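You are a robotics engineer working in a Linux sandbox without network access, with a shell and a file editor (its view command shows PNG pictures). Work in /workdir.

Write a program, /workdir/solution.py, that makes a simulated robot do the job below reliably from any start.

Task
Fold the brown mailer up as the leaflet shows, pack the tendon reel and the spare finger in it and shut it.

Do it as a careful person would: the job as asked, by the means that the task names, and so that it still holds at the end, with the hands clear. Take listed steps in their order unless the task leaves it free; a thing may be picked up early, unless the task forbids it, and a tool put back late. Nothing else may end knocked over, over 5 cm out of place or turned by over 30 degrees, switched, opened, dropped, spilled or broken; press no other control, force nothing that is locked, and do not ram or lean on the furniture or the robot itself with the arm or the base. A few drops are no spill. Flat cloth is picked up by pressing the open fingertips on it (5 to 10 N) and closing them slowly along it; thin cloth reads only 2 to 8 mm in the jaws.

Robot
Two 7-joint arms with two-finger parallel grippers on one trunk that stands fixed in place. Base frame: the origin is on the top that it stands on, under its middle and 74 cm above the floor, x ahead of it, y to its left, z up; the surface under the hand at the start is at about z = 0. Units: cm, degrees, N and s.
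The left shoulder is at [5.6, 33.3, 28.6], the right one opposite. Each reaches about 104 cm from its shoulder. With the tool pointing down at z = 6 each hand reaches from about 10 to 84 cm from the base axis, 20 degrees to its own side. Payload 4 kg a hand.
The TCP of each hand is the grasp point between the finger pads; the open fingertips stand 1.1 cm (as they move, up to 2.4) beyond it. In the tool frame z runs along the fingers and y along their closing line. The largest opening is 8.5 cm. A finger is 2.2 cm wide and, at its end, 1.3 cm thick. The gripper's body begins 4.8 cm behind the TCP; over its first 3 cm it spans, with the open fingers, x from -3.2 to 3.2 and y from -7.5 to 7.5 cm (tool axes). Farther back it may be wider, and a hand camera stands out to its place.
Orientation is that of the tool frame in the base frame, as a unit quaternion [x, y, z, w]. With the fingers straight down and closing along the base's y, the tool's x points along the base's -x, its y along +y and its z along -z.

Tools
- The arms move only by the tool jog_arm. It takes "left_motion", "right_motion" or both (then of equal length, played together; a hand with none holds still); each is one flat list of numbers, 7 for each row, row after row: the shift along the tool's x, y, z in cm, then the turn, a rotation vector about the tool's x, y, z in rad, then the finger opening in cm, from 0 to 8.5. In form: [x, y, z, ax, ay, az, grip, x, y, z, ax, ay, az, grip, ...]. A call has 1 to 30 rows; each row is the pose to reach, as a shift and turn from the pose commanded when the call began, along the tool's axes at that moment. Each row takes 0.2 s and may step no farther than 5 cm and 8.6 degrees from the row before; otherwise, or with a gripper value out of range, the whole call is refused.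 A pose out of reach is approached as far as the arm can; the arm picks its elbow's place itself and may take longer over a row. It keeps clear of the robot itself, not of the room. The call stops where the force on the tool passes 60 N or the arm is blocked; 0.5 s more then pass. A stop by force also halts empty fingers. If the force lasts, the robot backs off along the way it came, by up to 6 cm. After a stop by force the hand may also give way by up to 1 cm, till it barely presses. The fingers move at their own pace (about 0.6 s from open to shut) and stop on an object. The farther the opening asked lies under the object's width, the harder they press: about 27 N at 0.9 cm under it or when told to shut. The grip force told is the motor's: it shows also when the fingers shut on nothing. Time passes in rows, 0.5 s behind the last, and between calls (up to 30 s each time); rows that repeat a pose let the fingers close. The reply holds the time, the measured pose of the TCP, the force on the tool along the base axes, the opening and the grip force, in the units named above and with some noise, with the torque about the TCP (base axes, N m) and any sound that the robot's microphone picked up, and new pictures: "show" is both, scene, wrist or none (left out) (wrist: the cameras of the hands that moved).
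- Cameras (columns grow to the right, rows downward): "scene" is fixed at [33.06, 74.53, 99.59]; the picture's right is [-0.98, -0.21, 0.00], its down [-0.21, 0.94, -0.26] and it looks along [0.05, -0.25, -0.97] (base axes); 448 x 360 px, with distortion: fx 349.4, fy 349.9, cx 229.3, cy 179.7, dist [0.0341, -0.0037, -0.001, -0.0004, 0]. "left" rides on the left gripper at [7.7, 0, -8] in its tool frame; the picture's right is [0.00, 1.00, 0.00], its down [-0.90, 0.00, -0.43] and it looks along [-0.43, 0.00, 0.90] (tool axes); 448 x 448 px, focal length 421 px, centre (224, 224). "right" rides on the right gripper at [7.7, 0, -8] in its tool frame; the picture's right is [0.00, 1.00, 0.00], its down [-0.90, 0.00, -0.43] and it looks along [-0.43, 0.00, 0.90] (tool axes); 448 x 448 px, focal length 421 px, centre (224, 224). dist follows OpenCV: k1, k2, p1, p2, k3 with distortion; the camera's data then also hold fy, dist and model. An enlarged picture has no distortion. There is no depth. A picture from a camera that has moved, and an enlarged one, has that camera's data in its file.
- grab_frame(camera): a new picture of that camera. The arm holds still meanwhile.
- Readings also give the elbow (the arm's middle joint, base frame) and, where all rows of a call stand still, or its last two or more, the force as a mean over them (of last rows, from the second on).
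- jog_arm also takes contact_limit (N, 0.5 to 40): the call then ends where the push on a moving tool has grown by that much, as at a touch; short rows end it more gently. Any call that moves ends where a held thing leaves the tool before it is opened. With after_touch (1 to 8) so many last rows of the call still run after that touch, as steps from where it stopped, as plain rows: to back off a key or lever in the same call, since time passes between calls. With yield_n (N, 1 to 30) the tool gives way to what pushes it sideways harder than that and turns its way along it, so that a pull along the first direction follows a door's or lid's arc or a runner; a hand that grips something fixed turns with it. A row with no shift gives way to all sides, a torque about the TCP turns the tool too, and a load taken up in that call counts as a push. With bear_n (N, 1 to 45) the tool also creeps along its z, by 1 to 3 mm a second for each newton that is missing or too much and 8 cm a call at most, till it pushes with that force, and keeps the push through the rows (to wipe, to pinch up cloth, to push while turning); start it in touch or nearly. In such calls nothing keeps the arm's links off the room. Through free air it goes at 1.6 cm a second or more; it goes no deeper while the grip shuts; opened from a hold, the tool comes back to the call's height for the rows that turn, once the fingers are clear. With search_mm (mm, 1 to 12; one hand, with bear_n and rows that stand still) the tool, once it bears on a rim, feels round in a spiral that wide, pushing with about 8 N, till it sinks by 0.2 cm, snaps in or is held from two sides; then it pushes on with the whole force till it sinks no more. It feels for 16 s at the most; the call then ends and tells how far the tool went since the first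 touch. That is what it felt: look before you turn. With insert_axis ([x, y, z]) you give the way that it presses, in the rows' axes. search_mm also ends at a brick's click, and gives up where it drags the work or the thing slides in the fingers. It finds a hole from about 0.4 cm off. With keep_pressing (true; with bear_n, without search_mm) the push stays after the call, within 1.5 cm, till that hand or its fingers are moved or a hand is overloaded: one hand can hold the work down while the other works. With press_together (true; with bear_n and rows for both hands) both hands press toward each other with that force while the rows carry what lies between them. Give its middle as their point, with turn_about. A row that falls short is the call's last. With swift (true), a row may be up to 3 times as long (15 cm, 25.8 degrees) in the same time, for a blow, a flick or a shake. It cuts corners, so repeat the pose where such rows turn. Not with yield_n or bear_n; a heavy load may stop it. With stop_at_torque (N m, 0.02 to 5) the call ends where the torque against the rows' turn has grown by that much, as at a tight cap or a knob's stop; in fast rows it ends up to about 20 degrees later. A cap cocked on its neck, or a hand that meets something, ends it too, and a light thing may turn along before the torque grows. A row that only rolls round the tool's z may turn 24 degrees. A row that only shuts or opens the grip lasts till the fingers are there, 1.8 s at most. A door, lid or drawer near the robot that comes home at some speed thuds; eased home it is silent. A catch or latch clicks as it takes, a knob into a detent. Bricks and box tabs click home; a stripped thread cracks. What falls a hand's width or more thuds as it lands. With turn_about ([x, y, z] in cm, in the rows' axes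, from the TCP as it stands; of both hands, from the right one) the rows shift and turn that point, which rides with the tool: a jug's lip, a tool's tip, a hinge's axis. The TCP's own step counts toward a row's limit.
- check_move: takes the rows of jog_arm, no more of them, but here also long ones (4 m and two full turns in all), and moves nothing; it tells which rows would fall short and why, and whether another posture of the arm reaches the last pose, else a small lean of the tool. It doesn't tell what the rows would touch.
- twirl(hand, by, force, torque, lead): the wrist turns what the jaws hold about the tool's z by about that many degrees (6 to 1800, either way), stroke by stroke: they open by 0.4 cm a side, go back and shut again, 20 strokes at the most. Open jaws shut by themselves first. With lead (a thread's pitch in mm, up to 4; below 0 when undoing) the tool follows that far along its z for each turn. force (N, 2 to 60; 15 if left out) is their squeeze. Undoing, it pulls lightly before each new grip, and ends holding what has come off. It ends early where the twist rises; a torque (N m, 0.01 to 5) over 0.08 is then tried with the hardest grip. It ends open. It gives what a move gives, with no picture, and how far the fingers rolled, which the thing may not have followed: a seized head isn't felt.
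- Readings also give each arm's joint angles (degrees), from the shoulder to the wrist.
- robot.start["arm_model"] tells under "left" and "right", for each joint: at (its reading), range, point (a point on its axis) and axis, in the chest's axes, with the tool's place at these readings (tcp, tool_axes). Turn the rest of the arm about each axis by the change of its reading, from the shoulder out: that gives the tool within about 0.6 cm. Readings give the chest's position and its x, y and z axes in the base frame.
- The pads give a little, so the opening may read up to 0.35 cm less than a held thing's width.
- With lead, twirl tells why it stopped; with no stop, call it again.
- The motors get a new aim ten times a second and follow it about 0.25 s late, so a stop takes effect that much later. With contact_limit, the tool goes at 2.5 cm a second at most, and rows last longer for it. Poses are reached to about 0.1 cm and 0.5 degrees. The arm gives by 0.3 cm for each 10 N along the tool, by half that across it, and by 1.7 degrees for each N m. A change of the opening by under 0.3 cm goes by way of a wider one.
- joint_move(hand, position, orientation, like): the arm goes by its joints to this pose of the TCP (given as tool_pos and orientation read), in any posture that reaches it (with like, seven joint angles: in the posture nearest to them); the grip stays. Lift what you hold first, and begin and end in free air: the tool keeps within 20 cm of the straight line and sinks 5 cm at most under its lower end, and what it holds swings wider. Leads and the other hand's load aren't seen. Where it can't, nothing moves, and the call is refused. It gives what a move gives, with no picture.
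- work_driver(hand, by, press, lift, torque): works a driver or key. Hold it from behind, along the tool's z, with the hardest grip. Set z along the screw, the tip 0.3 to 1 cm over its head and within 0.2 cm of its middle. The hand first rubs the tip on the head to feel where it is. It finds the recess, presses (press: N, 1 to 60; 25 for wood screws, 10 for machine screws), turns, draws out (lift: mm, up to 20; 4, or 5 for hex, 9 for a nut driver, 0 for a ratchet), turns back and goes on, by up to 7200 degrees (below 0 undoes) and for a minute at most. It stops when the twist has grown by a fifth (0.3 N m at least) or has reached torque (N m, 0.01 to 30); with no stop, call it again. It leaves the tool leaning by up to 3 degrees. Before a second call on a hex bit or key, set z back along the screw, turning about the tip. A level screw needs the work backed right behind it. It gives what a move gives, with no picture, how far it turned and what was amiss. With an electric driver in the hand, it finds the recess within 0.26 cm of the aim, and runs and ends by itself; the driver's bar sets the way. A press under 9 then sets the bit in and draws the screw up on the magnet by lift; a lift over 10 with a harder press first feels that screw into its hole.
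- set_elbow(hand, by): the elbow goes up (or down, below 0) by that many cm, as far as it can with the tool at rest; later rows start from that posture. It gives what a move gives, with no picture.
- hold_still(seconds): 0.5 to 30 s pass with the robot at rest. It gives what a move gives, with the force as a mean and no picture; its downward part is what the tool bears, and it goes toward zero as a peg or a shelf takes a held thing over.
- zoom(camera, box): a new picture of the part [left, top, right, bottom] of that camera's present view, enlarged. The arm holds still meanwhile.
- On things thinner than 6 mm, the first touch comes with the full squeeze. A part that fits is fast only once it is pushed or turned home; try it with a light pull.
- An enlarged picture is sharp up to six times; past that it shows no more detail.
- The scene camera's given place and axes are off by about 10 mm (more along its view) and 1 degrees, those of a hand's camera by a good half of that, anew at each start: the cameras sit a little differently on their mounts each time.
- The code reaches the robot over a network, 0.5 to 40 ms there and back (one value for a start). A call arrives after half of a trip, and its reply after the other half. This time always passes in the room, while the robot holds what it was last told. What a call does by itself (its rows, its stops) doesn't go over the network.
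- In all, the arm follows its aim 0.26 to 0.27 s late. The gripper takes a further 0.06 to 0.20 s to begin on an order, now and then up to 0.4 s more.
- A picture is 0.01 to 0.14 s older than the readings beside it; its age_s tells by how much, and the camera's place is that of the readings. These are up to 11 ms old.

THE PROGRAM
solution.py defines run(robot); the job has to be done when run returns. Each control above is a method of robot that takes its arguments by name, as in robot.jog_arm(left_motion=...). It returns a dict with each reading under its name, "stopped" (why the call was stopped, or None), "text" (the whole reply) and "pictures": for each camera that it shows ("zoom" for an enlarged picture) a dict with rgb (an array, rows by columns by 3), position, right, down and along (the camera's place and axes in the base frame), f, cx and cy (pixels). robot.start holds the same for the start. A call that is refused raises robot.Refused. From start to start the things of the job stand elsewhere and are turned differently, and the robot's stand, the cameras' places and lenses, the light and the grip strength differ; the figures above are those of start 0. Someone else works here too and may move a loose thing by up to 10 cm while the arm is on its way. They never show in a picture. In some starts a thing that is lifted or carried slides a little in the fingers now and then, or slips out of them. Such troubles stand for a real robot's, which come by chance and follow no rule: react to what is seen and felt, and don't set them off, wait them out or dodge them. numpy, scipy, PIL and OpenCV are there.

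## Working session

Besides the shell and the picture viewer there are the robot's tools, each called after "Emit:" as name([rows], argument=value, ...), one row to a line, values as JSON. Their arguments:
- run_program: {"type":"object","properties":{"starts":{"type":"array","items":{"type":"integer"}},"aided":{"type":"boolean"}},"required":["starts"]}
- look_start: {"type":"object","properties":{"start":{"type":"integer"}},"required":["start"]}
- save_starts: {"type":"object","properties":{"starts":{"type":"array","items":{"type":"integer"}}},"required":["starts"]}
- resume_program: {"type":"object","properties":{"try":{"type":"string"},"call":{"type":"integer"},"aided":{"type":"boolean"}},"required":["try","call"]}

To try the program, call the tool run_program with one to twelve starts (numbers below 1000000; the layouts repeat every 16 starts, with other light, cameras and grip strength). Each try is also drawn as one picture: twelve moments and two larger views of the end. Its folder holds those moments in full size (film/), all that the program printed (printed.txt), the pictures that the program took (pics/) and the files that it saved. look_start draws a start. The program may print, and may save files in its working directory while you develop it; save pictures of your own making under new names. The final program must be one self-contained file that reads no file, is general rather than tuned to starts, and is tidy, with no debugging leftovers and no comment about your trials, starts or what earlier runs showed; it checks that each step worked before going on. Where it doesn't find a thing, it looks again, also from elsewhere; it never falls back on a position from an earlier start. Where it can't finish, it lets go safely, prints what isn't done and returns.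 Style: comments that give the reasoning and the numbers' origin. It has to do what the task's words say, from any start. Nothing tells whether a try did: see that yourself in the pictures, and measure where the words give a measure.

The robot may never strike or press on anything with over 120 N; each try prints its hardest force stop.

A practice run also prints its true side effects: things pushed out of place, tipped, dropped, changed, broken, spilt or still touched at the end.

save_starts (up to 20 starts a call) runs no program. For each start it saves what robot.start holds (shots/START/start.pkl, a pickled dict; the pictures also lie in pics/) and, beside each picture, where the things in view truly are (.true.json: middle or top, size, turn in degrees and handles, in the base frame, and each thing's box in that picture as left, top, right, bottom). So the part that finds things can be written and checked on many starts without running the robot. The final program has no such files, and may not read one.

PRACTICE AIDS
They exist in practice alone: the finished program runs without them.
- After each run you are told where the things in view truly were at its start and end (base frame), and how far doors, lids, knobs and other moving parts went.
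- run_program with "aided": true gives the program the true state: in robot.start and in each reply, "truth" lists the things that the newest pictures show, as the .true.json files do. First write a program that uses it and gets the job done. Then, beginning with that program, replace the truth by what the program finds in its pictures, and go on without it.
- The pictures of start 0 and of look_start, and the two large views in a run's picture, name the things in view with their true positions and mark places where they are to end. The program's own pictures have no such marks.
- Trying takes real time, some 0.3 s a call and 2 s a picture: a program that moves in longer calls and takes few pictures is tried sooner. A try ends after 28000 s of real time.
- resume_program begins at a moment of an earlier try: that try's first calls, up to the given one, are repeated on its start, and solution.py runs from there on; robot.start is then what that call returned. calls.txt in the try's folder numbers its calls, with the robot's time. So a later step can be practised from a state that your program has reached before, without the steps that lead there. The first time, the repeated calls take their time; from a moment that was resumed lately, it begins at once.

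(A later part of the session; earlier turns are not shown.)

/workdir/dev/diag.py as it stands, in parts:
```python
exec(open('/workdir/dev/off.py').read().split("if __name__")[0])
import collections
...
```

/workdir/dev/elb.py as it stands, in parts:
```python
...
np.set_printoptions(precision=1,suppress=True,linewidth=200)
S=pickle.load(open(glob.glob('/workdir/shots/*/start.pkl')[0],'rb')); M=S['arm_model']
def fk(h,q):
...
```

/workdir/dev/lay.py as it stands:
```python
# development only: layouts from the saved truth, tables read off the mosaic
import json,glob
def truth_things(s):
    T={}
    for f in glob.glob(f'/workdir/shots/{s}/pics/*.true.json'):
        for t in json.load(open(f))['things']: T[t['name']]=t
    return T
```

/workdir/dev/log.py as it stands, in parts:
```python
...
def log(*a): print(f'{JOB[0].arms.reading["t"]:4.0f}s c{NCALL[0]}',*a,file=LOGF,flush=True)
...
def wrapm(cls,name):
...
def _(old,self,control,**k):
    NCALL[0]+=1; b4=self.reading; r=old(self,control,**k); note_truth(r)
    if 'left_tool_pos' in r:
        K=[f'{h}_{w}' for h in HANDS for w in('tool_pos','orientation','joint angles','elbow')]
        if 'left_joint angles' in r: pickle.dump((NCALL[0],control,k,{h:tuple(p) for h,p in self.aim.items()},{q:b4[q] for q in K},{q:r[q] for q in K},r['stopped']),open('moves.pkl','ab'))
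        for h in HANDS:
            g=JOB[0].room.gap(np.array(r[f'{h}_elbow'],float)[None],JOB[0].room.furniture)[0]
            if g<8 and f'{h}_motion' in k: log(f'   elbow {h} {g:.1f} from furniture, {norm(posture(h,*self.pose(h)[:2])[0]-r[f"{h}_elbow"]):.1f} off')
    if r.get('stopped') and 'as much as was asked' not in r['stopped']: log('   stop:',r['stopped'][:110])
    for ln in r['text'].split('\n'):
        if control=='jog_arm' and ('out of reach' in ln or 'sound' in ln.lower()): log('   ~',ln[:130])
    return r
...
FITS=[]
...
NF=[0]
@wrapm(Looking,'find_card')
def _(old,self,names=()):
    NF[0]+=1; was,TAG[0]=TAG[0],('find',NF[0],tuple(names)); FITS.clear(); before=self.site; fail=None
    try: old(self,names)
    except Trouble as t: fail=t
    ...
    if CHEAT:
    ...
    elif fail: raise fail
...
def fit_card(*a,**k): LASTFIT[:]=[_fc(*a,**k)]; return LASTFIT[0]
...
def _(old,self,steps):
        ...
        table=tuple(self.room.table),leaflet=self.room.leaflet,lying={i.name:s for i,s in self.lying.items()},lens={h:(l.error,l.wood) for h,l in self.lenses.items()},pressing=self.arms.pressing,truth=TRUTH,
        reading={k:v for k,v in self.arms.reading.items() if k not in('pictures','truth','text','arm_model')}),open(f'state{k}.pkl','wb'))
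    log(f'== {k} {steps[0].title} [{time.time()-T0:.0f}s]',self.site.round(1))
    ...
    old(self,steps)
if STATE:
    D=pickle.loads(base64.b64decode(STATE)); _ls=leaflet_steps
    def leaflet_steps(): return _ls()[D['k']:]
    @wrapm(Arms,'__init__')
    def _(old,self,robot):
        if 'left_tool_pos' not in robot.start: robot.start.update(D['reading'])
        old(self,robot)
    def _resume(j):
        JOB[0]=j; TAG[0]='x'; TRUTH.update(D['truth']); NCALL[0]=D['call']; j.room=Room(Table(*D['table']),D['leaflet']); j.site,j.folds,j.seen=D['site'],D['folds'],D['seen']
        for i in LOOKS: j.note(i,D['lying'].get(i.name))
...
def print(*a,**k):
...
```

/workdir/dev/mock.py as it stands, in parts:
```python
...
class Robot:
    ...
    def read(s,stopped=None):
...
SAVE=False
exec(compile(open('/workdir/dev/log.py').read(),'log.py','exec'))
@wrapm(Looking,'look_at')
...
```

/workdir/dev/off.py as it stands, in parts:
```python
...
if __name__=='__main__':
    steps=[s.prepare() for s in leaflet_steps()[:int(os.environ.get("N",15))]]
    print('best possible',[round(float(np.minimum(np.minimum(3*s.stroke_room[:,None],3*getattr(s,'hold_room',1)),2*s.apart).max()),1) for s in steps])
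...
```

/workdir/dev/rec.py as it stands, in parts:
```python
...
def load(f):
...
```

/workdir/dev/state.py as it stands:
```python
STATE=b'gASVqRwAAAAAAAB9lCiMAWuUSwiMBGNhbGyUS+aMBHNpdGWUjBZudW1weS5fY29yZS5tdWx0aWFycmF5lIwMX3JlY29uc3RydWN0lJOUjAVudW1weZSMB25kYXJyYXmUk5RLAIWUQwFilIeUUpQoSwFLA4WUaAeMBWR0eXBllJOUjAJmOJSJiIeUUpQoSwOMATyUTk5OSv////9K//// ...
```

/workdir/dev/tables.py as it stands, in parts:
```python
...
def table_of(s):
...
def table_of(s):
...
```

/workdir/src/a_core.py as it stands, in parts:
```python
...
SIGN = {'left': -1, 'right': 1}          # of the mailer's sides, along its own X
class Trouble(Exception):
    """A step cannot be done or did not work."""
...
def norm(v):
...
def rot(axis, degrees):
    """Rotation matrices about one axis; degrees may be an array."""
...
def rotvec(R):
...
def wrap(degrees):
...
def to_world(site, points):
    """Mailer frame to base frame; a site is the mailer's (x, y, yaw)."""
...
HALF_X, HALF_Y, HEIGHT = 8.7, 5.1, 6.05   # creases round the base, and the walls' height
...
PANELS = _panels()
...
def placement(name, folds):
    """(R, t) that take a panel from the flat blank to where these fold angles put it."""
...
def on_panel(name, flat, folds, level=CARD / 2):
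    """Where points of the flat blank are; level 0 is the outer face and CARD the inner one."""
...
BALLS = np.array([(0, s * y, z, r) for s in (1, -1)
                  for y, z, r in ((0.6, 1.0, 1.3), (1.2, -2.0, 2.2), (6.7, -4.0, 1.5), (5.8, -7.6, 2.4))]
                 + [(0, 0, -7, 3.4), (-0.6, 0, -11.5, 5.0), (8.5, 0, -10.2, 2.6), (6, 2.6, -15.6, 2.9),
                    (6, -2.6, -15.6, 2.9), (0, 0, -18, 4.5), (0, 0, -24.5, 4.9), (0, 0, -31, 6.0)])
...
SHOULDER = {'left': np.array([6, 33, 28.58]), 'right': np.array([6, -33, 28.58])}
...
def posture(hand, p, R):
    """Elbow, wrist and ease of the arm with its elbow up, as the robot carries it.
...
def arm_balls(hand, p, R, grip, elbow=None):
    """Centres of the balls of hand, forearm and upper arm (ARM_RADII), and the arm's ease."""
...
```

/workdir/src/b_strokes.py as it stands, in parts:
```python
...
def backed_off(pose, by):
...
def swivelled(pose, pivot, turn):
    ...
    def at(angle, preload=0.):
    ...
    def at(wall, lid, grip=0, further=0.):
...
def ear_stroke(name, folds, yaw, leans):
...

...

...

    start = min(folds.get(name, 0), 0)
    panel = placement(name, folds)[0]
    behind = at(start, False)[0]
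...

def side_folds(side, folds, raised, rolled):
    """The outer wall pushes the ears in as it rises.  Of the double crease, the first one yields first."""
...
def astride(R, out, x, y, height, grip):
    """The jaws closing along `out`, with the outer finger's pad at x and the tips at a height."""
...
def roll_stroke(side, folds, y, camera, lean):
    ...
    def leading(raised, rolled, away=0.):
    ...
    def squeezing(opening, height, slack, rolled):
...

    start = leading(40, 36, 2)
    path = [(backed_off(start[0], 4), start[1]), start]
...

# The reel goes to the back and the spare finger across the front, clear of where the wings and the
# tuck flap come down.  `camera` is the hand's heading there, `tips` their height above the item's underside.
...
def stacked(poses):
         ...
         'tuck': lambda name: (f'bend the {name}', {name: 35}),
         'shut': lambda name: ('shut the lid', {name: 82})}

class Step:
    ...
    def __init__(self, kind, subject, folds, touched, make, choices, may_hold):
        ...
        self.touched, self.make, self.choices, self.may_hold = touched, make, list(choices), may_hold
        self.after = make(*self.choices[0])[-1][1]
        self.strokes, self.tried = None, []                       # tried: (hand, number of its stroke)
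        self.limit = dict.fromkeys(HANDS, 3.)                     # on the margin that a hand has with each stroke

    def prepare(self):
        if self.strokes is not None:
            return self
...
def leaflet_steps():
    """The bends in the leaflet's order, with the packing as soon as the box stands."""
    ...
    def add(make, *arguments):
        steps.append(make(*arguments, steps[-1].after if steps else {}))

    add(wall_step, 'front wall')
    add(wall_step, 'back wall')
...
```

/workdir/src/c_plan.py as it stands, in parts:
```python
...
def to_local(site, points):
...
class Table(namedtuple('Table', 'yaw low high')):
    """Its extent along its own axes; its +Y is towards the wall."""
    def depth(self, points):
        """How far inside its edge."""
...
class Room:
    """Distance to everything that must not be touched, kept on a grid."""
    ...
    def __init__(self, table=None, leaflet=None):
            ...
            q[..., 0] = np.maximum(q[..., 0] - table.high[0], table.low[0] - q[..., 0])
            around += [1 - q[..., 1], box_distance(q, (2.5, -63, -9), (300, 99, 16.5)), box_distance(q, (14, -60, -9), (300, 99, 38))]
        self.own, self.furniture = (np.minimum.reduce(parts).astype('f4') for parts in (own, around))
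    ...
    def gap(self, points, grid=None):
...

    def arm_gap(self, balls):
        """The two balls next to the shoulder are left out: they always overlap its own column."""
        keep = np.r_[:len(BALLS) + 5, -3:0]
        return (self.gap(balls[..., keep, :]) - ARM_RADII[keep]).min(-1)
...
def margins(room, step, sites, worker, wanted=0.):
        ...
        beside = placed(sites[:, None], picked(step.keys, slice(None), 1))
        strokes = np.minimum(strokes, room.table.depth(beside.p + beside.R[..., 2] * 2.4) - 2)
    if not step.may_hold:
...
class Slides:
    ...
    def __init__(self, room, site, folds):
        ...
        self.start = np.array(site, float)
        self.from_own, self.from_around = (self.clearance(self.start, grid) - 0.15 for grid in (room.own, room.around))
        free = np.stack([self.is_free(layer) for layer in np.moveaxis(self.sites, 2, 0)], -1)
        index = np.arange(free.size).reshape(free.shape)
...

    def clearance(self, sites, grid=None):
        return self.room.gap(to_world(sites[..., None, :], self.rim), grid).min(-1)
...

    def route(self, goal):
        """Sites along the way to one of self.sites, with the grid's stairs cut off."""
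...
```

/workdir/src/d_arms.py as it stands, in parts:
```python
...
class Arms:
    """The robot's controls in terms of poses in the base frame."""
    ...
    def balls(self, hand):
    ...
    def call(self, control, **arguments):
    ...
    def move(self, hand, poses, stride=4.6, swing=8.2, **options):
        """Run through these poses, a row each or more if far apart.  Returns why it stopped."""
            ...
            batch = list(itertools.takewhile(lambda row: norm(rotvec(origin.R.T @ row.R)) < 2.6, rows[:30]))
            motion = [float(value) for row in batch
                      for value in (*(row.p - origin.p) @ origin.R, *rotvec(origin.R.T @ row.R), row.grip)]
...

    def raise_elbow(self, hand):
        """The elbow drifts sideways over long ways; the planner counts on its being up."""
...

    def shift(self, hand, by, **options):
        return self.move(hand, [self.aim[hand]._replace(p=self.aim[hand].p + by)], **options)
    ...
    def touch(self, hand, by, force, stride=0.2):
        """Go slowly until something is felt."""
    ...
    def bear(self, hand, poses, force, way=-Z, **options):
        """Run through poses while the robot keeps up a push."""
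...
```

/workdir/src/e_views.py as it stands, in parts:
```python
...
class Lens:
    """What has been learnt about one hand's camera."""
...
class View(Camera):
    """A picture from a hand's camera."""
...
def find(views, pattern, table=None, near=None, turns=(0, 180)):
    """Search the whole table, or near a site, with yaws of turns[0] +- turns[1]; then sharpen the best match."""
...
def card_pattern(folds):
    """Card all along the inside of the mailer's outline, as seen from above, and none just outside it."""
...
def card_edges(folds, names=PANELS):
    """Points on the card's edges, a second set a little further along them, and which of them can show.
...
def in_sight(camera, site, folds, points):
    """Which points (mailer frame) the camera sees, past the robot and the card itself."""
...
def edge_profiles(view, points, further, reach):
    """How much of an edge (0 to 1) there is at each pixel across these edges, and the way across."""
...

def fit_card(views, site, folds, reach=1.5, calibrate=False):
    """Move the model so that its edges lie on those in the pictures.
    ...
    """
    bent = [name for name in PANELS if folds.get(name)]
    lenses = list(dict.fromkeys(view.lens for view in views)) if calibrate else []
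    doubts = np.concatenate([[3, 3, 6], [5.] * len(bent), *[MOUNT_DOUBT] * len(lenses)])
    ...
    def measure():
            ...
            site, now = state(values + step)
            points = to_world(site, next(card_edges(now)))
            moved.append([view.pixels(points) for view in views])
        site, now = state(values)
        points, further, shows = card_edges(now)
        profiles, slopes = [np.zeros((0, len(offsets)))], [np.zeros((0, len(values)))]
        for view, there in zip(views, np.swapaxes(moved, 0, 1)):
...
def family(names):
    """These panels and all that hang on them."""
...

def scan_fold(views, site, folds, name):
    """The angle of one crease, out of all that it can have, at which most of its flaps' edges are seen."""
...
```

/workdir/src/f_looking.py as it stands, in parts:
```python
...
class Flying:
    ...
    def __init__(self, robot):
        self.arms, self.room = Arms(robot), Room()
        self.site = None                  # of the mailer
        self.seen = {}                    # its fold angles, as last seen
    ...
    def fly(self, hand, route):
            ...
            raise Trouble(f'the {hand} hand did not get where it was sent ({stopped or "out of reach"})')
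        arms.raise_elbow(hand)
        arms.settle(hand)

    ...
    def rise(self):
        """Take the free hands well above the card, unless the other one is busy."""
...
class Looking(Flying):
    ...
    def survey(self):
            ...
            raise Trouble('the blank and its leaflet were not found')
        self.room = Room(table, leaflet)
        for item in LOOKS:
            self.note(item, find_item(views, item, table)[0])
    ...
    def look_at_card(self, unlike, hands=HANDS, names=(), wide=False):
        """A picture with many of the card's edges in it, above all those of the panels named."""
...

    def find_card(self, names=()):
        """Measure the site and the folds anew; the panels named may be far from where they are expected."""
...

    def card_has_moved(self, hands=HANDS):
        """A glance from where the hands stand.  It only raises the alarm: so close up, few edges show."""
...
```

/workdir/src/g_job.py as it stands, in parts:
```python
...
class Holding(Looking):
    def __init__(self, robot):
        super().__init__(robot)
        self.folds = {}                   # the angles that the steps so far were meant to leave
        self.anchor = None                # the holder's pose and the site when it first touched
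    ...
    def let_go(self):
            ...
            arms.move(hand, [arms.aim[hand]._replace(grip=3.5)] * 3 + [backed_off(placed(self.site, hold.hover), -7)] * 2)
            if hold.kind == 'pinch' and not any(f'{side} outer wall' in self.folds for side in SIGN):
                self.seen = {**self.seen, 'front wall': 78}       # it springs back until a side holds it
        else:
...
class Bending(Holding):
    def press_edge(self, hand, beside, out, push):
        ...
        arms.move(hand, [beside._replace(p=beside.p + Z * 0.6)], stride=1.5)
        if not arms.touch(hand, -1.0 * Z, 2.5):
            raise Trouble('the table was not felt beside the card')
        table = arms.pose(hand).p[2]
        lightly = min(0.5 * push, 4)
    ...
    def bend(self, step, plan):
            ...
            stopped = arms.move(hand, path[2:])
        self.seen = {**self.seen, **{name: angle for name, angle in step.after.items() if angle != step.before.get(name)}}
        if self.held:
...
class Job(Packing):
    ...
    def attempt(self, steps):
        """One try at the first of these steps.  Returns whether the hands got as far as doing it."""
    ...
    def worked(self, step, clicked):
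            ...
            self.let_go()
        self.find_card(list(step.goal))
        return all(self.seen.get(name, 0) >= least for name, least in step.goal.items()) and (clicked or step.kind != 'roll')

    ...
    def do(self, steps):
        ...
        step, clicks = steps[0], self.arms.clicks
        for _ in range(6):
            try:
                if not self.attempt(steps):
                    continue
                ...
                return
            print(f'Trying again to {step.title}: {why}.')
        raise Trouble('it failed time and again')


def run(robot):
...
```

```bash
cd /workdir; cat > dev/ed.py <<'E'
def sub(f,a,b):
    f='/workdir/'+f; s=open(f).read(); assert s.count(a)==1,(f,s.count(a),a); open(f,'w').write(s.replace(a,b))
def cut(f,a,b,new):
    f='/workdir/'+f; s=open(f).read(); assert s.count(a)==1,(f,s.count(a),a); i=s.index(a); j=s.index(b,i) if b else len(s); open(f,'w').write(s[:i]+new+s[j:])
E
python - <<'E'
import sys; sys.path.insert(0,'dev'); from ed import *
B,C,D,V,F,G=('src/b_strokes.py','src/c_plan.py','src/d_arms.py','src/e_views.py','src/f_looking.py','src/g_job.py')
# --- roll
cut(B,"    start = leading(40, 36, 2)","# The reel goes to the back",'''    def shoving(raised, tilt, opening, away=0.):
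        """Leaned outwards, which lifts the inner finger, the outer one pushes the outer wall."""
        tip = on_panel(f'{side} outer wall', (SIGN[side] * (HALF_X + 5.2), y), {f'{side} outer wall': raised}, -0.2) + out * away
        pose = astride(R, out, tip @ out, y, tip[2], opening)
        return swivelled(pose, tip, rot(np.cross(Z, out), tilt)), side_folds(side, folds, raised, bent)

    risen, bent = folds[f'{side} outer wall'], folds[f'{side} wall top'] + folds[f'{side} inner wall']
    if bent < 65:
        path = [leading(40, 36, 2)] + [leading(*state) for state in (
            (40, 36), (45, 38), (50, 40), (54, 44), (58, 49), (62, 55), (65, 62), (68, 69), (70, 76), (72, 83), (74, 90), (75, 97), (77, 103))]
        path += [squeezing(grip, 5.8, 1.2, 96), squeezing(grip, 5.4, 0.6, 100)]
    else:                                                         # rolled before: its inner wall offers no face to push on
        path = [shoving(risen, 32, 7.4, 1.2)] + [shoving(raised, 32, 7.4) for raised in np.linspace(risen, 90, 8)]
        path += [shoving(90, tilt, grip + tilt * 0.08) for tilt in (26, 20, 14, 7, 0)]
    path.insert(0, (backed_off(path[0][0], 4), path[0][1]))
    path += [squeezing(*row) for row in ((grip, 4.7, 0.3, 110), (grip, 4.0, 0.3, 119), (4.2, 3.4, 0.3, 128), (3.4, 3.0, 0.3, 140),
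                                         (2.6, 3.0, 0.3, 150), (1.8, 3.0, 0.2, 162), (1.2, 3.0, 0.1, 172), (0.6, 3.0, 0, 180))]
    # The tab rides on the base until it is over its slot.  The shut jaws slide down towards it and drag it in.
    bottom = 1.7 + abs(lean) / 40
    path += [squeezing(0, height, 0, 180) for height in (3.0, 3.0, *np.linspace(3.0, bottom, 9))]
    opened = squeezing(3.0, bottom + 0.2, 1.08, 180)
    return path + [opened] * 3 + [(backed_off(opened[0], 8), opened[1])]


''')
sub(B,"""    start = min(folds.get(name, 0), 0)
    panel = placement(name, folds)[0]""","""    start = min(folds.get(name, 0), 0)
    panel = placement(name, {**folds, name: start})[0]""")
sub(B,"        self.after = make(*self.choices[0])[-1][1]\n","        self.after = self.bent = make(*self.choices[0])[-1][1]    # bent: by the stroke alone\n")
sub(B,"    def prepare(self):\n",'''    def outcomes(self, folds):
        """All the shapes that a try may have left."""
        if self.kind in ('side', 'roll'):
            return [side_folds(self.subject, folds, *state) for state in itertools.product(range(1, 95, 5), range(1, 182, 10))]
        spans = {'back wall': range(1, 110, 4), 'lid': range(-65, 98 if self.kind == 'shut' else 45, 4), 'tuck flap': range(1, 110, 6)}
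        angles = itertools.product(*(spans.get(name, range(-62, 130, 3)) for name in self.goal))
        return [{**folds, **dict(zip(self.goal, these))} for these in angles]

    def again(self, seen):
        """The same step, from the shape that a try has left."""
        step = self.remake({**self.before, **{name: round(seen[name]) for name in self.touched if name in seen}})
        step.remake, step.after, step.tried = self.remake, self.after, self.tried
        return step

    def prepare(self):
''')
sub(B,"""        steps.append(make(*arguments, steps[-1].after if steps else {}))
""","""        steps.append(make(*arguments, steps[-1].after if steps else {}))
        steps[-1].remake = functools.partial(make, *arguments)
""")
sub(B,"'shut': lambda name: ('shut the lid', {name: 82})}","'shut': lambda name: ('shut the lid', {name: 82, 'tuck flap': 78})}")
# --- room, slides
sub(C,"around += [1 - q[..., 1],","around += [-q[..., 1],")
sub(C,"""    def arm_gap(self, balls):
        \"\"\"The two balls next to the shoulder are left out: they always overlap its own column.\"\"\"
        keep = np.r_[:len(BALLS) + 5, -3:0]""","""    def arm_gap(self, balls, first=0):
        \"\"\"The two balls next to the shoulder are left out: they always overlap its own column.\"\"\"
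        keep = np.r_[first:len(BALLS) + 5, -3:0]""")
sub(C,"""        strokes = np.minimum(strokes, room.table.depth(beside.p + beside.R[..., 2] * 2.4) - 2)""",
"""        support = room.table.depth(beside.p + beside.R[..., 2] * 2.4)
        strokes = np.minimum(strokes, support - 2 if step.subject == 'back wall' else support + 2)""")
sub(C,"""        self.from_own, self.from_around = (self.clearance(self.start, grid) - 0.15 for grid in (room.own, room.around))
""","""        # A flat flap fits under the robot's feet, but is only taken there if that is where it starts.
        flat = self.rim[:, 2] < 0.5
        self.tests = [(grid, rim, self.clearance(self.start, grid, rim) - 0.15) for grid, rim in (
            (room.around, self.rim), (room.own, self.rim[~flat]), (room.own, self.rim[flat])) if len(rim)]
        if self.tests[-1][2] < 0:
            self.tests.pop()
""")
cut(C,"    def clearance(self, sites, grid=None):","    def route(self, goal):",'''    def clearance(self, sites, grid=None, rim=None):
        return self.room.gap(to_world(sites[..., None, :], self.rim if rim is None else rim), grid).min(-1)

    def is_free(self, sites):
        """A card that starts close to something may take a while to get clear."""
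        corners = to_world(sites[..., None, :], np.pad(PANELS['base'].outline, ((0, 0), (0, 1))))
        support = self.room.table.depth(corners)
        away = norm((sites - self.start)[..., :2]) + abs(wrap((sites - self.start)[..., 2])) * 0.2
        free = (support.mean(-1) > 4) | (away < 6)
        for grid, rim, at_start in self.tests:
            free[free] = self.clearance(sites[free], grid, rim) > np.minimum(at_start + 0.08 * away[free], 1.2)
        return free

''')
# --- arms
sub(D,"""    def __init__(self, robot):
        self.robot, self.reading, self.clicks = robot, robot.start, 0
""","""    def __init__(self, robot, room):
        self.robot, self.room, self.reading, self.clicks = robot, room, robot.start, 0
""")
sub(D,"""            motion = [float(value)""","""            if self.safe_rows(hand, batch) < len(batch):
                self.raise_elbow(hand, 3)
                batch = batch[:self.safe_rows(hand, batch)]
                if not batch:
                    raise Trouble(f'the {hand} elbow has no room')
            motion = [float(value)""")
cut(D,"    def raise_elbow(self, hand):","    def shift(self",'''    def elbows(self, hand, rows):
        """Where the elbow will be at these rows: the robot turns its joints by the least that makes each step."""
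        model, angles, elbows = self.robot.start['arm_model'][hand], np.array(self.reading[f'{hand}_joint angles'], float), []
        for row, share in itertools.product(rows, (0.5, 1)):
            R, shift, axes, points = np.eye(3), SHOULDER[hand] * Z, [], []
            for axis, point, change in zip(model['axis'], model['point'], angles - model['at']):
                axes.append(R @ axis)
                points.append(R @ point + shift)
                turn = rot(axes[-1], change)
                R, shift = turn @ R, turn @ (shift - points[-1]) + points[-1]
            p, tool = R @ model['tcp'] + shift, R @ np.transpose(model['tool_axes'])
            jacobian = np.hstack([np.cross(axes, p - points), axes]).T
            step = np.linalg.pinv(jacobian) @ np.r_[row.p - p, rotvec(row.R @ tool.T)] * share
            elbows.append(points[3] + step[:3] @ np.cross(axes[:3], points[3] - points[:3]))
            angles += np.degrees(step)
        return np.array(elbows[1::2])

    def safe_rows(self, hand, rows):
        """That way the elbow drifts to the side, while the plans count on its being up.  How many rows keep it clear?"""
        planned, real = (self.room.arm_gap(arm_balls(hand, *stacked(rows), elbows)[0], len(BALLS))
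                         for elbows in (None, self.elbows(hand, rows)))
        now = self.room.arm_gap(self.balls(hand), len(BALLS))
        return np.logical_and.accumulate(real > np.clip(np.minimum(planned - 2, now - 0.3), min(now - 0.3, 0.5), 2.5)).sum()

    def raise_elbow(self, hand, tolerance):
        """One call takes back about half of the drift."""
        for _ in range(3):
            if norm(posture(hand, *self.pose(hand)[:2])[0] - self.reading[f'{hand}_elbow']) > tolerance:
                self.call('set_elbow', hand=hand, by=10)

''')
sub(F,"        self.arms, self.room = Arms(robot), Room()\n","        self.room = Room()\n        self.arms = Arms(robot, self.room)\n")
sub(F,"        arms.raise_elbow(hand)\n","        arms.raise_elbow(hand, 6.5)\n")
sub(F,"        self.room = Room(table, leaflet)\n","        self.room = self.arms.room = Room(table, leaflet)\n")
sub('dev/log.py',"j.room=Room(Table(*D['table']),D['leaflet']);","j.room=j.arms.room=Room(Table(*D['table']),D['leaflet']);")
sub('dev/log.py',"""    def _(old,self,robot):
        if 'left_tool_pos' not in robot.start: robot.start.update(D['reading'])
        old(self,robot)""","""    def _(old,self,robot,room):
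        if 'left_tool_pos' not in robot.start: robot.start.update(D['reading'])
        robot.start.setdefault('arm_model',ARM_MODEL); old(self,robot,room)""")
# --- vision
sub(V,"def fit_card(views, site, folds, reach=1.5, calibrate=False):","def fit_card(views, site, folds, reach=1.5, calibrate=False, panels=PANELS):")
sub(V,"    bent = [name for name in PANELS if folds.get(name)]\n","    bent = [name for name in panels if folds.get(name)]\n")
sub(V,"next(card_edges(now)))","next(card_edges(now, panels)))")
sub(V,"        points, further, shows = card_edges(now)\n","        points, further, shows = card_edges(now, panels)\n")
cut(V,"def scan_fold(views",None,'''def edge_score(views, site, folds, panels):
    """By how many the points of these panels' edges that are found outnumber those that are missed."""
    (points, further, shows), score = card_edges(folds, panels), 0
    for view in views:
        seen = shows & in_sight(view, site, folds, points)
        if seen.any():
            profile = edge_profiles(view, to_world(site, points[seen]), to_world(site, further[seen]), 3)[0]
            score += (2 * profile.max(1) - 1).sum()
    return score


SURE = 0.8                                # of the edges have to be found for a fit to count


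def read_card(views, site, folds, step=None):
    """After a try at a step: place the card by the panels that it left alone, then try all shapes of the others."""
    if step is None:
        return fit_card(views, site, folds)
    moved = family(step.goal)
    fit = fit_card(views, site, folds, panels=[name for name in PANELS if name not in moved])

    def score(shape):
        return edge_score(views, fit.site, shape, moved) - sum(abs(shape[name] - folds.get(name, 0)) for name in step.goal) / 50

    return fit_card(views, fit.site, max(step.outcomes(fit.folds), key=score), 0.5)
''')
cut(F,"    def find_card(self, names=()):","    def card_has_moved",'''    def find_card(self, step=None):
        """Measure the site and the folds anew, after a try at this step if one is given."""
        self.rise()
        names, fits = step.goal if step else (), []
        views = self.look_at_card([], names=names)
        for wide, sure in ((False, SURE), (True, SURE), (True, 0.85 * SURE)):
            views += self.look_at_card(views, names=names, wide=wide)
            if not views:
                continue
            fit = read_card(views, self.site, self.seen, step)
            if fit.share < SURE:                                  # somebody may have moved it
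                site = find(views, card_pattern(self.seen), self.room.table, self.site, (self.site[2], 40))[0]
                fit = max(fit, read_card(views, site, self.seen, step), key=lambda fit: fit.share)
            if fit.share >= sure and fit.doubt < 0.25:
                self.site, self.seen = fit.site, fit.folds
                return
        raise Trouble('the mailer was not found again')

''')
sub(F,"names, fits = step.goal if step else (), []","names = step.goal if step else ()")
sub(G,"{name: angle for name, angle in step.after.items() if angle != step.before.get(name)}","{name: angle for name, angle in step.bent.items() if angle != step.before.get(name)}")
sub(G,"""        self.find_card(list(step.goal))
        return all(self.seen.get(name, 0) >= least for name, least in step.goal.items()) and (clicked or step.kind != 'roll')""",
"""        self.find_card(step)
        unheard = step.kind == 'roll' and not clicked and len(step.tried) < 3
        return all(self.seen.get(name, 0) >= least for name, least in step.goal.items()) and not unheard""")
sub(G,"""        for _ in range(6):
            try:
                if not self.attempt(steps):""","""        for _ in range(8):
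            try:
                if not self.attempt([step, *steps[1:]]):""")
sub(G,"""            print(f'Trying again to {step.title}: {why}.')
""","""            print(f'Trying again to {step.title}: {why}.')
            if step.kind in ('upright', 'ear', 'roll', 'shut'):
                step = step.again(self.seen)
""")
sub(G,"""        if not arms.touch(hand, -1.0 * Z, 2.5):
            raise Trouble('the table was not felt beside the card')
""","""        if not arms.touch(hand, -1.0 * Z, 2.5):                   # beyond the table's edge: go by the known height
            arms.move(hand, [beside])
            arms.bear(hand, [beside] * 14, push, -out)
            return True
""")
sub('dev/log.py',"""def _(old,self,names=()):
    NF[0]+=1; was,TAG[0]=TAG[0],('find',NF[0],tuple(names)); FITS.clear(); before=self.site; fail=None
    try: old(self,names)""","""def _(old,self,step=None):
    names=family(step.goal) if step else ()
    NF[0]+=1; was,TAG[0]=TAG[0],('find',NF[0],step and step.title); FITS.clear(); before=self.site; fail=None
    try: old(self,step)""")
import pickle,glob
M=pickle.load(open(glob.glob('/workdir/shots/*/start.pkl')[0],'rb'))['arm_model']
sub('dev/log.py',"if STATE:\n",f"ARM_MODEL={M!r}\nif STATE:\n")
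sub('dev/log.py',"""    if r.get('stopped') and""","""    if 'click' in r['text'] or 'thud' in r['text']: log('   heard',[l[:60] for l in r['text'].split('\\n') if 'click' in l or 'thud' in l])
    if r.get('stopped') and""")
E
./build; cat > dev/vtest.py <<'E'
# offline: re-read the recorded finds.  python dev/vtest.py run [find numbers]
import sys,glob,time,re
exec(''.join(open(f).read() for f in sorted(glob.glob('/workdir/src/[abce]_*.py'))))
sys.path.insert(0,'/workdir/dev'); from rec import load
np.set_printoptions(precision=1,suppress=True,linewidth=200)
SHORT=lambda n:''.join(w[0] for w in n.split()) if n not in('lid','left lid wing','right lid wing') else {'lid':'lid','left lid wing':'lwing','right lid wing':'rwing'}[n]
STEPS=leaflet_steps()
def mkview(r):
    lens=Lens(); lens.error,lens.wood=r['error'],r['wood']
    return View(dict(position=r['p'],right=r['R'][:,0],down=r['R'][:,1],along=r['R'][:,2],f=r['f'],cx=r['centre'][0]+.5,cy=r['centre'][1]+.5,rgb=cv2.imdecode(r['png'],1)),r['balls'],lens)
def finds(run):
    R=load(run+'/rec.pkl'); k=-1; at={}
    for l in open(run+'/log.txt'):
        if m:=re.search(r'== (\d+) ',l): k=int(m[1])
        if m:=re.search(r'(find|glance)(\d+)',l): at[int(m[2])]=k
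    for n in sorted({r['tag'][1] for r in R if r['tag']!='x'}):
        rs=[r for r in R if r['tag']!='x' and r['tag'][1]==n]; T=rs[-1]['truth']; t=T.get('brown mailer')
        yield n,rs[0]['tag'][0],(STEPS[at[n]] if rs[0]['tag'][2] else None),rs,t and np.array([*t[1][:2],t[2]]),{k:v[0] for k,v in T.items() if v[0] is not None}
def err(site,t): return np.r_[to_local(t,site*[1,1,0])[:2],wrap(site[2]-t[2])].round(1)+0. if t is not None else site
if __name__=='__main__':
    run=sys.argv[1]; only=set(map(int,sys.argv[2:]))
    for n,kind,step,rs,t,T in finds(run):
        if kind!='find' or (only and n not in only) or (not only and not step): continue
        t0=time.time(); fit=read_card([mkview(r) for r in rs],rs[0]['site'],rs[0]['seen'],step); names=family(step.goal) if step else ()
        print(n,err(fit.site,t),f'{fit.share:.2f}/{fit.doubt:.2f}',' '.join(f'{SHORT(k)}={v:.0f}({T.get(k,np.nan):.0f})' for k,v in fit.folds.items() if k in names or abs(v-T.get(k,v))>6),f'{time.time()-t0:.0f}s',flush=True)
E
(OMP_NUM_THREADS=1 python dev/vtest.py runs/068_start2 > /tmp/a.txt 2>&1 &  OMP_NUM_THREADS=1 python dev/vtest.py runs/068_start9 > /tmp/b.txt 2>&1; wait); cat /tmp/a.txt /tmp/b.txt
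```

```text
2 [ 0.2 -0.1 -0.3] 0.98/0.05 fw=70(70) 1s
4 [ 0.1  0.  -0.1] 0.96/0.05 bw=64(62) lid=11(13) 13s
6 [0.1 0.1 0.5] 0.93/0.06 fw=98(70) bw=94(93) lid=-45(-44) lbe=-45(-46) rbe=-47(-46) 13s
10 [ 0.1 -0.1  0. ] 0.98/0.05 lbe=86(84) rbe=-45(-39) 1s
11 [ 0.  -0.1  0.1] 0.94/0.05 lfe=85(85) 1s
15 [-0.1  0.1 -0.2] 0.98/0.05 rbe=81(81) 1s
16 [-0.1  0.2 -0.1] 0.95/0.05 rfe=85(85) 1s
17 [0.  0.1 0.4] 0.98/0.05 row=42(40) rwt=18(26) riw=11(5) 6s
18 [-0.1  0.   0.3] 0.98/0.06 rbe=90(81) row=50(49) rwt=70(48) riw=17(47) 5s
19 [0.  0.2 0. ] 0.98/0.05 row=49(48) rwt=77(48) riw=15(47) 6s
21 [0.1 0.1 0. ] 0.91/0.04 fw=88(71) rbe=88(81) row=50(48) rwt=57(66) riw=13(6) 5s
23 [-0.1  0.1 -0.3] 0.94/0.04 fw=78(71) row=49(48) rwt=57(66) riw=14(6) 4s
25 [ 0.   0.1 -0.4] 0.90/0.04 fw=88(71) row=50(48) rwt=57(66) riw=14(6) 5s
27 [0.  0.1 0.2] 0.92/0.05 fw=87(71) row=50(49) rwt=77(28) riw=15(68) 5s
2 [0.  0.  0.3] 0.98/0.06 fw=70(71) 1s
6 [-1.  -0.4  0.2] 0.71/0.10 fw=81(71) bw=80(14) lid=0(14) 13s
8 [-0.1  0.  -0.3] 0.95/0.05 bw=51(52) lid=20(21) 12s
10 [ 0.1  0.  -0.2] 0.90/0.06 fw=89(73) bw=92(93) lid=-45(-45) lbe=-47(-46) rbe=-45(-46) 12s
12 [ 0.  -0.1 -0.3] 0.99/0.06 lbe=85(85) 1s
13 [ 0.  -0.1 -0.3] 0.98/0.05 lfe=85(87) 1s
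15 [-0.2  0.2 -0.1] 0.96/0.06 rbe=79(79) 1s
16 [0.1 0.1 0. ] 0.99/0.05 rfe=-44(-41) 1s
17 [0.  0.1 0. ] 0.99/0.05 rfe=-43(-41) 1s
18 [ 0.1  0.1 -0.1] 0.99/0.05 rfe=-43(-41) 1s
19 [-0.1  0.2 -0.1] 0.98/0.05 rfe=-39(-41) 1s
20 [ 0.1  0.1 -0.1] 0.99/0.05 rfe=-44(-41) 1s
21 [-0.2  0.1 -0.1] 1.00/0.05 rfe=-39(-41) 1s
```

```bash
cd /workdir; python - <<'E'
import sys; sys.path.insert(0,'dev'); from ed import *
sub('src/g_job.py',"""not any(f'{side} outer wall' in self.folds for side in SIGN):
                self.seen = {**self.seen, 'front wall': 78} ""","""all(self.seen.get(f'{side} outer wall', 0) < 70 for side in SIGN):
                self.seen = {**self.seen, 'front wall': 73} """)
sub('src/f_looking.py',"(True, 0.85 * SURE))","(True, 0.9 * SURE))")
sub('dev/off.py',"""leaflet_steps()[:int(os.environ.get("N",15))]]""","""leaflet_steps() if s.kind!='pack']""")
E
cat > dev/x2.py <<'E'
ONCE=[1]
@wrapm(Bending,'bend')
def _(old,self,step,plan):
    if step.kind=='roll' and ONCE:
        ONCE.pop(); s=plan.stroke; n=len(s); up=lambda p:p._replace(p=p.p+Z*1.0)
        plan=plan._replace(stroke=s[:n-17]+[up(p) for p in s[-4:]])
    old(self,step,plan)
E
cat dev/mock.py | sed -n 1,60p | cut -c1-220; python - <<'E'
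import glob
exec(''.join(open(f).read() for f in sorted(glob.glob('/workdir/src/[abc]_*.py'))))
S=leaflet_steps()
for k,seen in ((8,None),(10,None),(8,{'right outer wall':49,'right wall top':70,'right inner wall':17}),(10,{'left outer wall':90,'left wall top':77,'left inner wall':102}),(6,{'right front ear':-43}),(2,{'back wall':72,'lid':-30})):
    s=(S[k].again(seen) if seen else S[k]).prepare(); print(k,len(s.choices),len(s.strokes),s.stroke_room.max().round(1),len(s.holds),s.apart.max().round(1),len(s.strokes[0]))
E
```

```text
import sys,glob,os,pickle,time
os.makedirs('/tmp/mock',exist_ok=True); S=int(sys.argv[1]); os.makedirs(f'/tmp/mock/{S}',exist_ok=True); os.chdir(f'/tmp/mock/{S}')
for f in sorted(glob.glob('/workdir/src/[a-g]_*.py'))+['/workdir/dev/tables.py']: exec(compile(open(f).read(),f,'exec'))
rng=np.random.default_rng(S); L={k:np.array(v,float) for k,v in LAY[S%16].items()}; L.setdefault('leaflet',np.array(LEAF.get(S%16,(0,0,0)),float))
class Robot:
    class Refused(Exception): pass
    def __init__(s):
        st=pickle.load(open(f'/workdir/shots/{S%16}/start.pkl','rb')); s.t=0
        s.P={h:Pose(np.array(st[h+'_tool_pos'])+[0,0,15],Rotation.from_quat(st[h+'_orientation']).as_matrix(),8.5) for h in HANDS}; s.start=s.read()
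    def read(s,stopped=None):
        r=dict(t=s.t,stopped=stopped,text='click')
        for h,P in s.P.items(): r|={h+'_tool_pos':P.p,h+'_orientation':Rotation.from_matrix(P.R).as_quat(),h+'_grip_width':P.grip,h+'_wrist_force':[0,0,0],h+'_wrist_torque':[0,0,0],h+'_elbow':posture(h,P.p,P.R)[0]}
        return r
    def jog_arm(s,**k):
        h=[h for h in HANDS if h+'_motion' in k][0]; rows=np.reshape(k[h+'_motion'],(-1,7)); P=JOB[0].arms.aim[h]; r=rows[-1]; s.t+=.5+.2*len(rows); stop=None; d=P.R@r[:3]
        assert len(rows)<=30 and 0<=rows[:,6].min() and rows[:,6].max()<=8.5
        if k.get('contact_limit',9)<3: d=d*.55; stop='touch as much as was asked'
        if 'bear_n' in k: w=P.R@k['insert_axis']; d=d-w*k['bear_n']*(.015+.015*(w@P.R[:,2])**2)
        g={3.8:5,.6:1.8}.get(round(r[6],3),max(r[6],.23))
        s.P[h]=Pose(P.p+d,P.R@Rotation.from_rotvec(r[3:6]).as_matrix(),g); return s.read(stop)
def view(self,hand): return hand_camera(self.arms.pose(hand),COLUMNS)
Looking.view=view
def survey(j):
    j.room=Room(table_of(S),L['leaflet']); j.site=L['brown mailer']+(S>15)*rng.normal(size=3)*[2,2,3]
    for i in LOOKS: j.note(i,L[i.name]+(S>15)*rng.normal(size=3)*[2,2,20])
    c=[]
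    for h in HANDS*3: c+=j.look_at_card(c,[h])
    print('calibration views',len(c),file=LOGF)
    for i in LOOKS: j.locate(i)
Looking.survey=survey
def read_card(v,site,folds,names): return Fit(site+(S>15)*rng.normal(size=3)*[.3,.3,1],folds,1.*bool(v),.1)
def fit_card(v,site,folds): return Fit(site,folds,1.,.1)
def find_item(v,item,table,near): return np.array([*near[:2],near[2] if table else 0]),1.
Holding.even_out=lambda *a:None
Bending.start_flap=lambda self,h,lift,b:b.p-rot(Z,self.site[2])@lift.out*1.3
SAVE=False
exec(compile(open('/workdir/dev/log.py').read(),'log.py','exec'))
@wrapm(Looking,'look_at')
def _(old,self,*a,**k):
    t=time.time(); NT[0]=0; r=old(self,*a,**k)
    if not r or NT[0]>1 or time.time()-t>3: log('   look',a[1],len(r),'tries',NT[0],f'{time.time()-t:.1f}s')
    return r
NT=[0]
@wrapm(Flying,'try_flights')
def _(old,self,f):
    NT[0]+=1; return old(self,f)
print(S,end=' '); run(Robot()); print('  ',f'{time.time()-T0:.0f}s cpu, sim {JOB[0].arms.reading["t"]:.0f}s, calls {NCALL[0]}')
8 30 24 0.4 16 4.6 40
10 30 24 0.4 12 3.3 40
8 30 24 0.4 16 4.6 38
10 30 24 0.4 12 3.3 38
6 108 43 0.8 18 9.5 37
2 18 18 0.6 26 22.7 39
```

```bash
cd /workdir; python - <<'E'
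import sys; sys.path.insert(0,'dev'); from ed import *
sub('dev/mock.py',"j.room=Room(table_of(S),L['leaflet'])","j.room=j.arms.room=Room(table_of(S),L['leaflet'])")
sub('dev/mock.py',"Holding.even_out=","Arms.elbows=lambda s,h,rows:posture(h,*stacked(rows)[:2])[0]\nHolding.even_out=")
E
(OMP_NUM_THREADS=1 nohup python dev/off.py 12 9 14 13 11 3 7 > /tmp/off1.txt 2>&1 &) ; (OMP_NUM_THREADS=1 nohup python dev/off.py 0 1 2 4 5 6 8 10 15 > /tmp/off2.txt 2>&1 &); ./rs runs/068_start2 8 dev/x2.py
```

```text
resume 068_start2 call 230
```

Emit:
resume_program(try="068_start2", call=230, aided=true)

```text
start 2: the program ran to its end; ended at 1173 s after 210 calls; force stops 0; side effects: none; picture: runs/070_start2/film.png
truly, at the start (base frame, cm): brown mailer middle [27.5, 43.4, 0.1], turned -108.0 degrees; tendon reel middle [49.2, 59.3, 0.9], turned 172.0 degrees; brown mailer inside top [27.9, 43.3, 0.3], turned -108.0 degrees; spare finger middle [38.3, 64.7, 1.0], turned -44.0 degrees; brown mailer back wall middle [35.3, 40.9, 0.1], turned to -0.0 degrees (shut 90.0, open 0.0); leaflet middle [57.6, 15.3, 13.3], turned -138.0 degrees; brown mailer left back ear middle [38.4, 51.0, 0.1], turned to 0.0 degrees (shut 90.0, open 0.0); brown mailer lid middle [42.9, 38.4, 0.1], turned to -0.0 degrees (shut 90.0, open 0.0); brown mailer left lid wing middle [46.0, 47.8, 0.1], turned to 0.0 degrees (shut 90.0, open 0.0); brown mailer left outer wall middle [31.2, 54.6, 0.1], turned to -0.0 degrees (shut 90.0, open 0.0); brown mailer left wall top middle [32.2, 57.7, 0.1], turned to -0.0 degrees (shut 90.0, open 0.0); brown mailer tuck flap middle [50.2, 36.0, 0.1], turned to -0.0 degrees (shut 90.0, open 0.0); brown mailer right back ear middle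 [31.8, 30.8, 0.1], turned to 0.0 degrees (shut 90.0, open 0.0); brown mailer right lid wing middle [39.8, 28.9, 0.1], turned to 0.0 degrees (shut 90.0, open 0.0); brown mailer left inner wall middle [33.2, 60.8, 0.1], turned to -0.0 degrees (shut 90.0, open 0.0); brown mailer front wall middle [19.8, 45.9, 0.1], turned to 0.0 degrees (shut 90.0, open 0.0)
truly, at the end (base frame, cm): brown mailer middle [29.8, 53.6, 0.1], turned 93.0 degrees; brown mailer left wall top middle [30.2, 45.2, 6.2], turned to 82.6 degrees (shut 90.0, open 0.0); brown mailer left lid wing middle [30.0, 46.1, 3.9], turned to 95.9 degrees (shut 90.0, open 0.0); brown mailer lid middle [29.6, 53.6, 6.1], turned to 91.0 degrees (shut 90.0, open 0.0); brown mailer left inner wall middle [30.2, 45.5, 3.3], turned to 96.6 degrees (shut 90.0, open 0.0); brown mailer left outer wall middle [30.2, 44.9, 3.2], turned to 89.6 degrees (shut 90.0, open 0.0); brown mailer tuck flap middle [34.7, 53.9, 3.4], turned to 88.5 degrees (shut 90.0, open 0.0); brown mailer front wall middle [35.0, 53.9, 3.1], turned to 89.2 degrees (shut 90.0, open 0.0); brown mailer right wall top middle [29.4, 62.1, 6.2], turned to 82.1 degrees (shut 90.0, open 0.0); brown mailer back wall middle [24.7, 53.4, 3.2], turned to 89.5 degrees (shut 90.0, open 0.0); brown mailer right lid wing middle [29.3, 61.2, 3.9], turned to 92.8 degrees (shut 90.0, open 0.0); brown mailer right inner wall middle [29.5, 61.7, 3.3], turned to 97.2 degrees (shut 90.0, open 0.0); leaflet middle [57.6, 15.3, 13.3], turned -138.0 degrees; brown mailer right outer wall middle [29.4, 62.3, 3.2], turned to 89.6 degrees (shut 90.0, open 0.0); lid middle [68.6, 75.7, 27.4], turned -135.0 degrees; silica gel jar middle [68.6, 75.7, 21.9], turned -135.0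 degrees
truly, parts that move: brown mailer back wall turns from 90 (shut) to 0 (open) degrees: -0 at the start, -0 to 89.5 on the way, 89.5 at the end; brown mailer left back ear turns from 90 (shut) to 0 (open) degrees: 0 at the start, 0 to 91 on the way, 89.4 at the end; brown mailer lid turns from 90 (shut) to 0 (open) degrees: -0 at the start, -45.8 to 91 on the way, 91 at the end; brown mailer left lid wing turns from 90 (shut) to 0 (open) degrees: 0 at the start, -4.5 to 172 on the way, 95.9 at the end; brown mailer left outer wall turns from 90 (shut) to 0 (open) degrees: -0 at the start, -0 to 90.4 on the way, 89.6 at the end; brown mailer left wall top turns from 90 (shut) to 0 (open) degrees: -0 at the start, -0 to 83 on the way, 82.6 at the end; brown mailer tuck flap turns from 90 (shut) to 0 (open) degrees: -0 at the start, -0.5 to 97.1 on the way, 88.5 at the end; brown mailer right back ear turns from 90 (shut) to 0 (open) degrees: 0 at the start, 0 to 89.6 on the way, 89.4 at the end
The mailer is folded, packed and shut.
```

```bash
cd /workdir; ./lg runs/070_start2 0 140
```

```text
 568s c230 == 8 roll in and lock the right side [13s] [30.1 37.7 92.4]
 575s c231 bend left m 1.2 axis [-0. -0.2 1. ] cam [0. -1. -0.2] tip [18.4 2.3 8. ]
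 590s c237 find1 prior [0.5 -0.1 -0.1] err [0. 0. 0.] 0.99/0.06 rbe=93(79) row=48(46) rwt=64(45) riw=12(35) 
 600s c238 bend left m 1.2 axis [0.5 -0.2 0.8] cam [-0.1 -1. -0.2] tip [8.9 1.3 5.1]
 612s c241 heard ['heard: click']
 618s c245 find2 prior [0.5 -0.1 -0.1] err [0. 0. 0.1] 0.95/0.06 row=92(90) rwt=90(82) riw=52(97) 
 618s c245 == 9 raise the left side [246s] [30.1 37.4 92.1]
 636s c253 glance3 prior [0. 0. 0.1] fit [-0.1 -0.1 -0.2] 0.83/0.03 
 642s c255 hold left pinch [4.1 -5.1 3.4] lean 15 g 0.25
 642s c255 bend right m 1.9 axis [-0.3 -0.2 0.9] cam [0.1 -1. -0.2] tip [-17.5 3.6 -0.6]
 666s c265 find4 prior [0. -0.1 0.1] err [-0.5 0.1 -1.9] 0.82/0.07 row=97(90) riw=49(97) low=86(41) lwt=93(25) liw=65(3) 
 666s c265 == 10 roll in and lock the left side [394s] [30. 37. 90.1]
 677s c266 bend right m 1.2 axis [-0. -0. 1.] cam [0. -1. 0.] tip [-18.4 1.2 7.7]
 698s c273 find5 prior [-0.2 0. 0.1] err [-0.2 -0.1 -0.4] 0.93/0.06 riw=48(97) low=92(90) lwt=93(76) liw=56(104) 
 711s c276 bend right m 1.2 axis [-0.5 -0. 0.8] cam [0. -1. 0.] tip [-5.2 -0. 6.5]
 732s c283 find6 prior [-0.1 0. 0.3] err [-0.1 0.1 0. ] 0.96/0.06 riw=49(97) low=91(90) lwt=64(77) liw=12(102) 
 744s c285 bend right m 1.2 axis [-0.5 -0. 0.8] cam [0. -1. 0.] tip [-5.3 -1.2 6.5]
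 766s c292 find7 prior [-0.1 0. 0.3] err [-0.1 0.1 0. ] 0.95/0.06 riw=48(97) low=91(90) lwt=64(78) liw=11(101) 
 766s c292 == 11 pack the tendon reel [726s] [30.1 37.5 92. ]
 784s c296 item tendon reel [49.1 59.15 0. ] 0.95 [0.1 0.2 -172. ]
 794s c302 glance8 prior [-0.1 0.1 0. ] fit [-1.7 0.1 -0.3] 0.80/0.13 ALARM
 798s c306 find9 prior [-0.1 0.1 0. ] err [0. 0.1 0.1] 0.92/0.06 riw=48(97) lwt=63(78) liw=11(101) 
 811s c312 set down tcp z 2.67
 813s c314 item tendon reel [28.69 38.44 0. ] 0.94 [0.1 0.1 154. ]
 813s c314 in box [1.05 1.46 1.1 ] 114.0
 813s c314 == 12 pack the spare finger [842s] [30.1 37.6 92.1]
 821s c317 item spare finger [38.63 64.52 -40.97] 1.00 [0.2 0. -1. ]
 830s c323 glance10 prior [0. 0.1 0.1] fit [0.5 0.5 0.7] 0.75/0.11 ALARM
 833s c327 find11 prior [0. 0.1 0.1] err [0. 0.1 0.1] 0.89/0.06 riw=47(97) lwt=64(78) liw=11(101) 
 844s c333 set down tcp z 5.1
 847s c335 item spare finger [32.3 37.55 -91.85] 0.97 [0.2 0. 0.2]
 847s c335 in box [0.03 -2.1 1.2 ] 176.0
 847s c335 == 13 bend the left lid wing [906s] [30.1 37.6 92.1]
 847s c335 slide 25 [30.08 37.61 92.06] [33.08 61.61 182.06]
 889s c340 glance12 prior [-0.1 0.1 0.1] fit [-0.5 0. 0.4] 0.86/0.05 
 895s c342 hold left pinch [-2.6 -5.1 3.4] lean 15 g 0.22
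 915s c350 find13 prior [-0.1 0. 0.1] err [0.1 0.1 0. ] 0.92/0.05 riw=47(97) lwt=68(78) liw=15(102) 
 923s c354 glance14 prior [0.1 0.1 0. ] fit [-0.2 0.3 0.3] 0.92/0.06 
 929s c356 hold right lid [0. 12.5 12.4] lean 48 g 0.26
 929s c356 bend left m 1.5 axis [-0.4 -0.1 0.9] cam [-0.5 -0.8 -0.3] tip [-13.5 10.9 7.6]
 955s c367 find15 prior [-0.1 0. -0.6] err [-0.1 0. -0.6] 0.90/0.05 lbe=82(89) riw=45(97) low=98(90) lwt=65(78) liw=12(102) lwing=98(96) 
 955s c367 == 14 bend the right lid wing [1173s] [32.9 61.8 181.4]
 964s c371 glance16 prior [-0.1 0. -0.6] fit [-0.1 -0.1 0.1] 0.88/0.08 
 970s c373 hold right lid [-2.5 12.5 12.4] lean 48 g 0.25
 970s c373 bend left m 1.8 axis [0.6 -0.4 0.7] cam [-0. -0.9 -0.4] tip [13. 11.6 8. ]
 998s c384 find17 prior [-0.1 0.1 -1.1] err [0.1 0.1 -0.4] 0.91/0.05 rbe=96(89) riw=44(97) lwt=59(78) liw=7(102) rwing=86(93) 
 998s c384 == 15 bend the tuck flap [1276s] [32.8 61.8 181.6]
1006s c387 glance18 prior [0.1 0.1 -0.4] fit [0.1 -0.1 -1.2] 0.91/0.09 
1006s c387 bend left m 2.7 axis [-0. 0.7 0.7] cam [-1. 0. -0.] tip [-2.5 14.9 14.5]
1029s c395 find19 prior [0. -0.1 -0.4] err [0. 0.2 -0.4] 0.93/0.05 lbe=83(89) rbe=97(89) riw=40(97) lwt=59(78) liw=8(102) rwing=84(93) tf=47
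1029s c395 == 16 shut the lid [1347s] [32.8 61.5 181.6]
1029s c395 slide 17 [32.81 61.54 181.57] [26.81 52.54 101.57]
1050s c397 glance20 prior [0. 0.2 -0.4] fit [-1.2 0. -0.8] 0.91/0.16 ALARM
1059s c402 find21 prior [0. 0.2 -0.4] err [0. 0.2 -0.4] 0.91/0.05 lbe=83(89) rbe=97(89) riw=40(97) lwt=60(78) liw=8(102) 
1059s c402 TROUBLE the card has been moved
1067s c406 find22 prior [0. 0.2 -0.4] err [0.1 0.1 -0.1] 0.92/0.05 lid=-47(-46) lbe=82(89) rbe=98(89) riw=40(97) lwt=62(78) liw=11(102) lwin
1067s c406 slide 19 [32.73 61.62 181.9 ] [29.73 52.62 91.9 ]
1102s c409 hold left pinch [5.5 -5.1 3.4] lean 0 g 0.25
1120s c418 find23 prior [-0.1 0. 0.3] err [-0.1 0.1 0.2] 0.95/0.04 lbe=82(89) rbe=99(89) riw=37(97) lwt=62(78) liw=11(102) 
1129s c422 glance24 prior [-0.1 0.1 0.2] fit [-0.1 0.1 0.2] 0.91/0.05 
1134s c425 heard ['heard: click']
1137s c427 hold right rim [-9.2 0.5 6.1] lean 22 g 5.78
1137s c427 bend left m 1.8 axis [0.2 0.7 0.7] cam [1. -0.1 -0.1] tip [1.2 8.9 13.8]
1173s c440 find25 prior [-0.2 0.1 -1. ] err [0. 0. -0.3] 0.86/0.06 lid=93(91) lbe=82(89) rbe=101(89) riw=36(97) lwt=68(83) liw=17(97) lwing=
1173s c440 PRINT The mailer is folded, packed and shut.
1173s c440 end [1705s] bw=90 lbe=89 lid=91 lwing=96 low=90 lwt=83 tf=88 rbe=89 rwing=93 liw=97 fw=89 riw=97 rwt=82 row=90 rfe=89 lfe=89
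```

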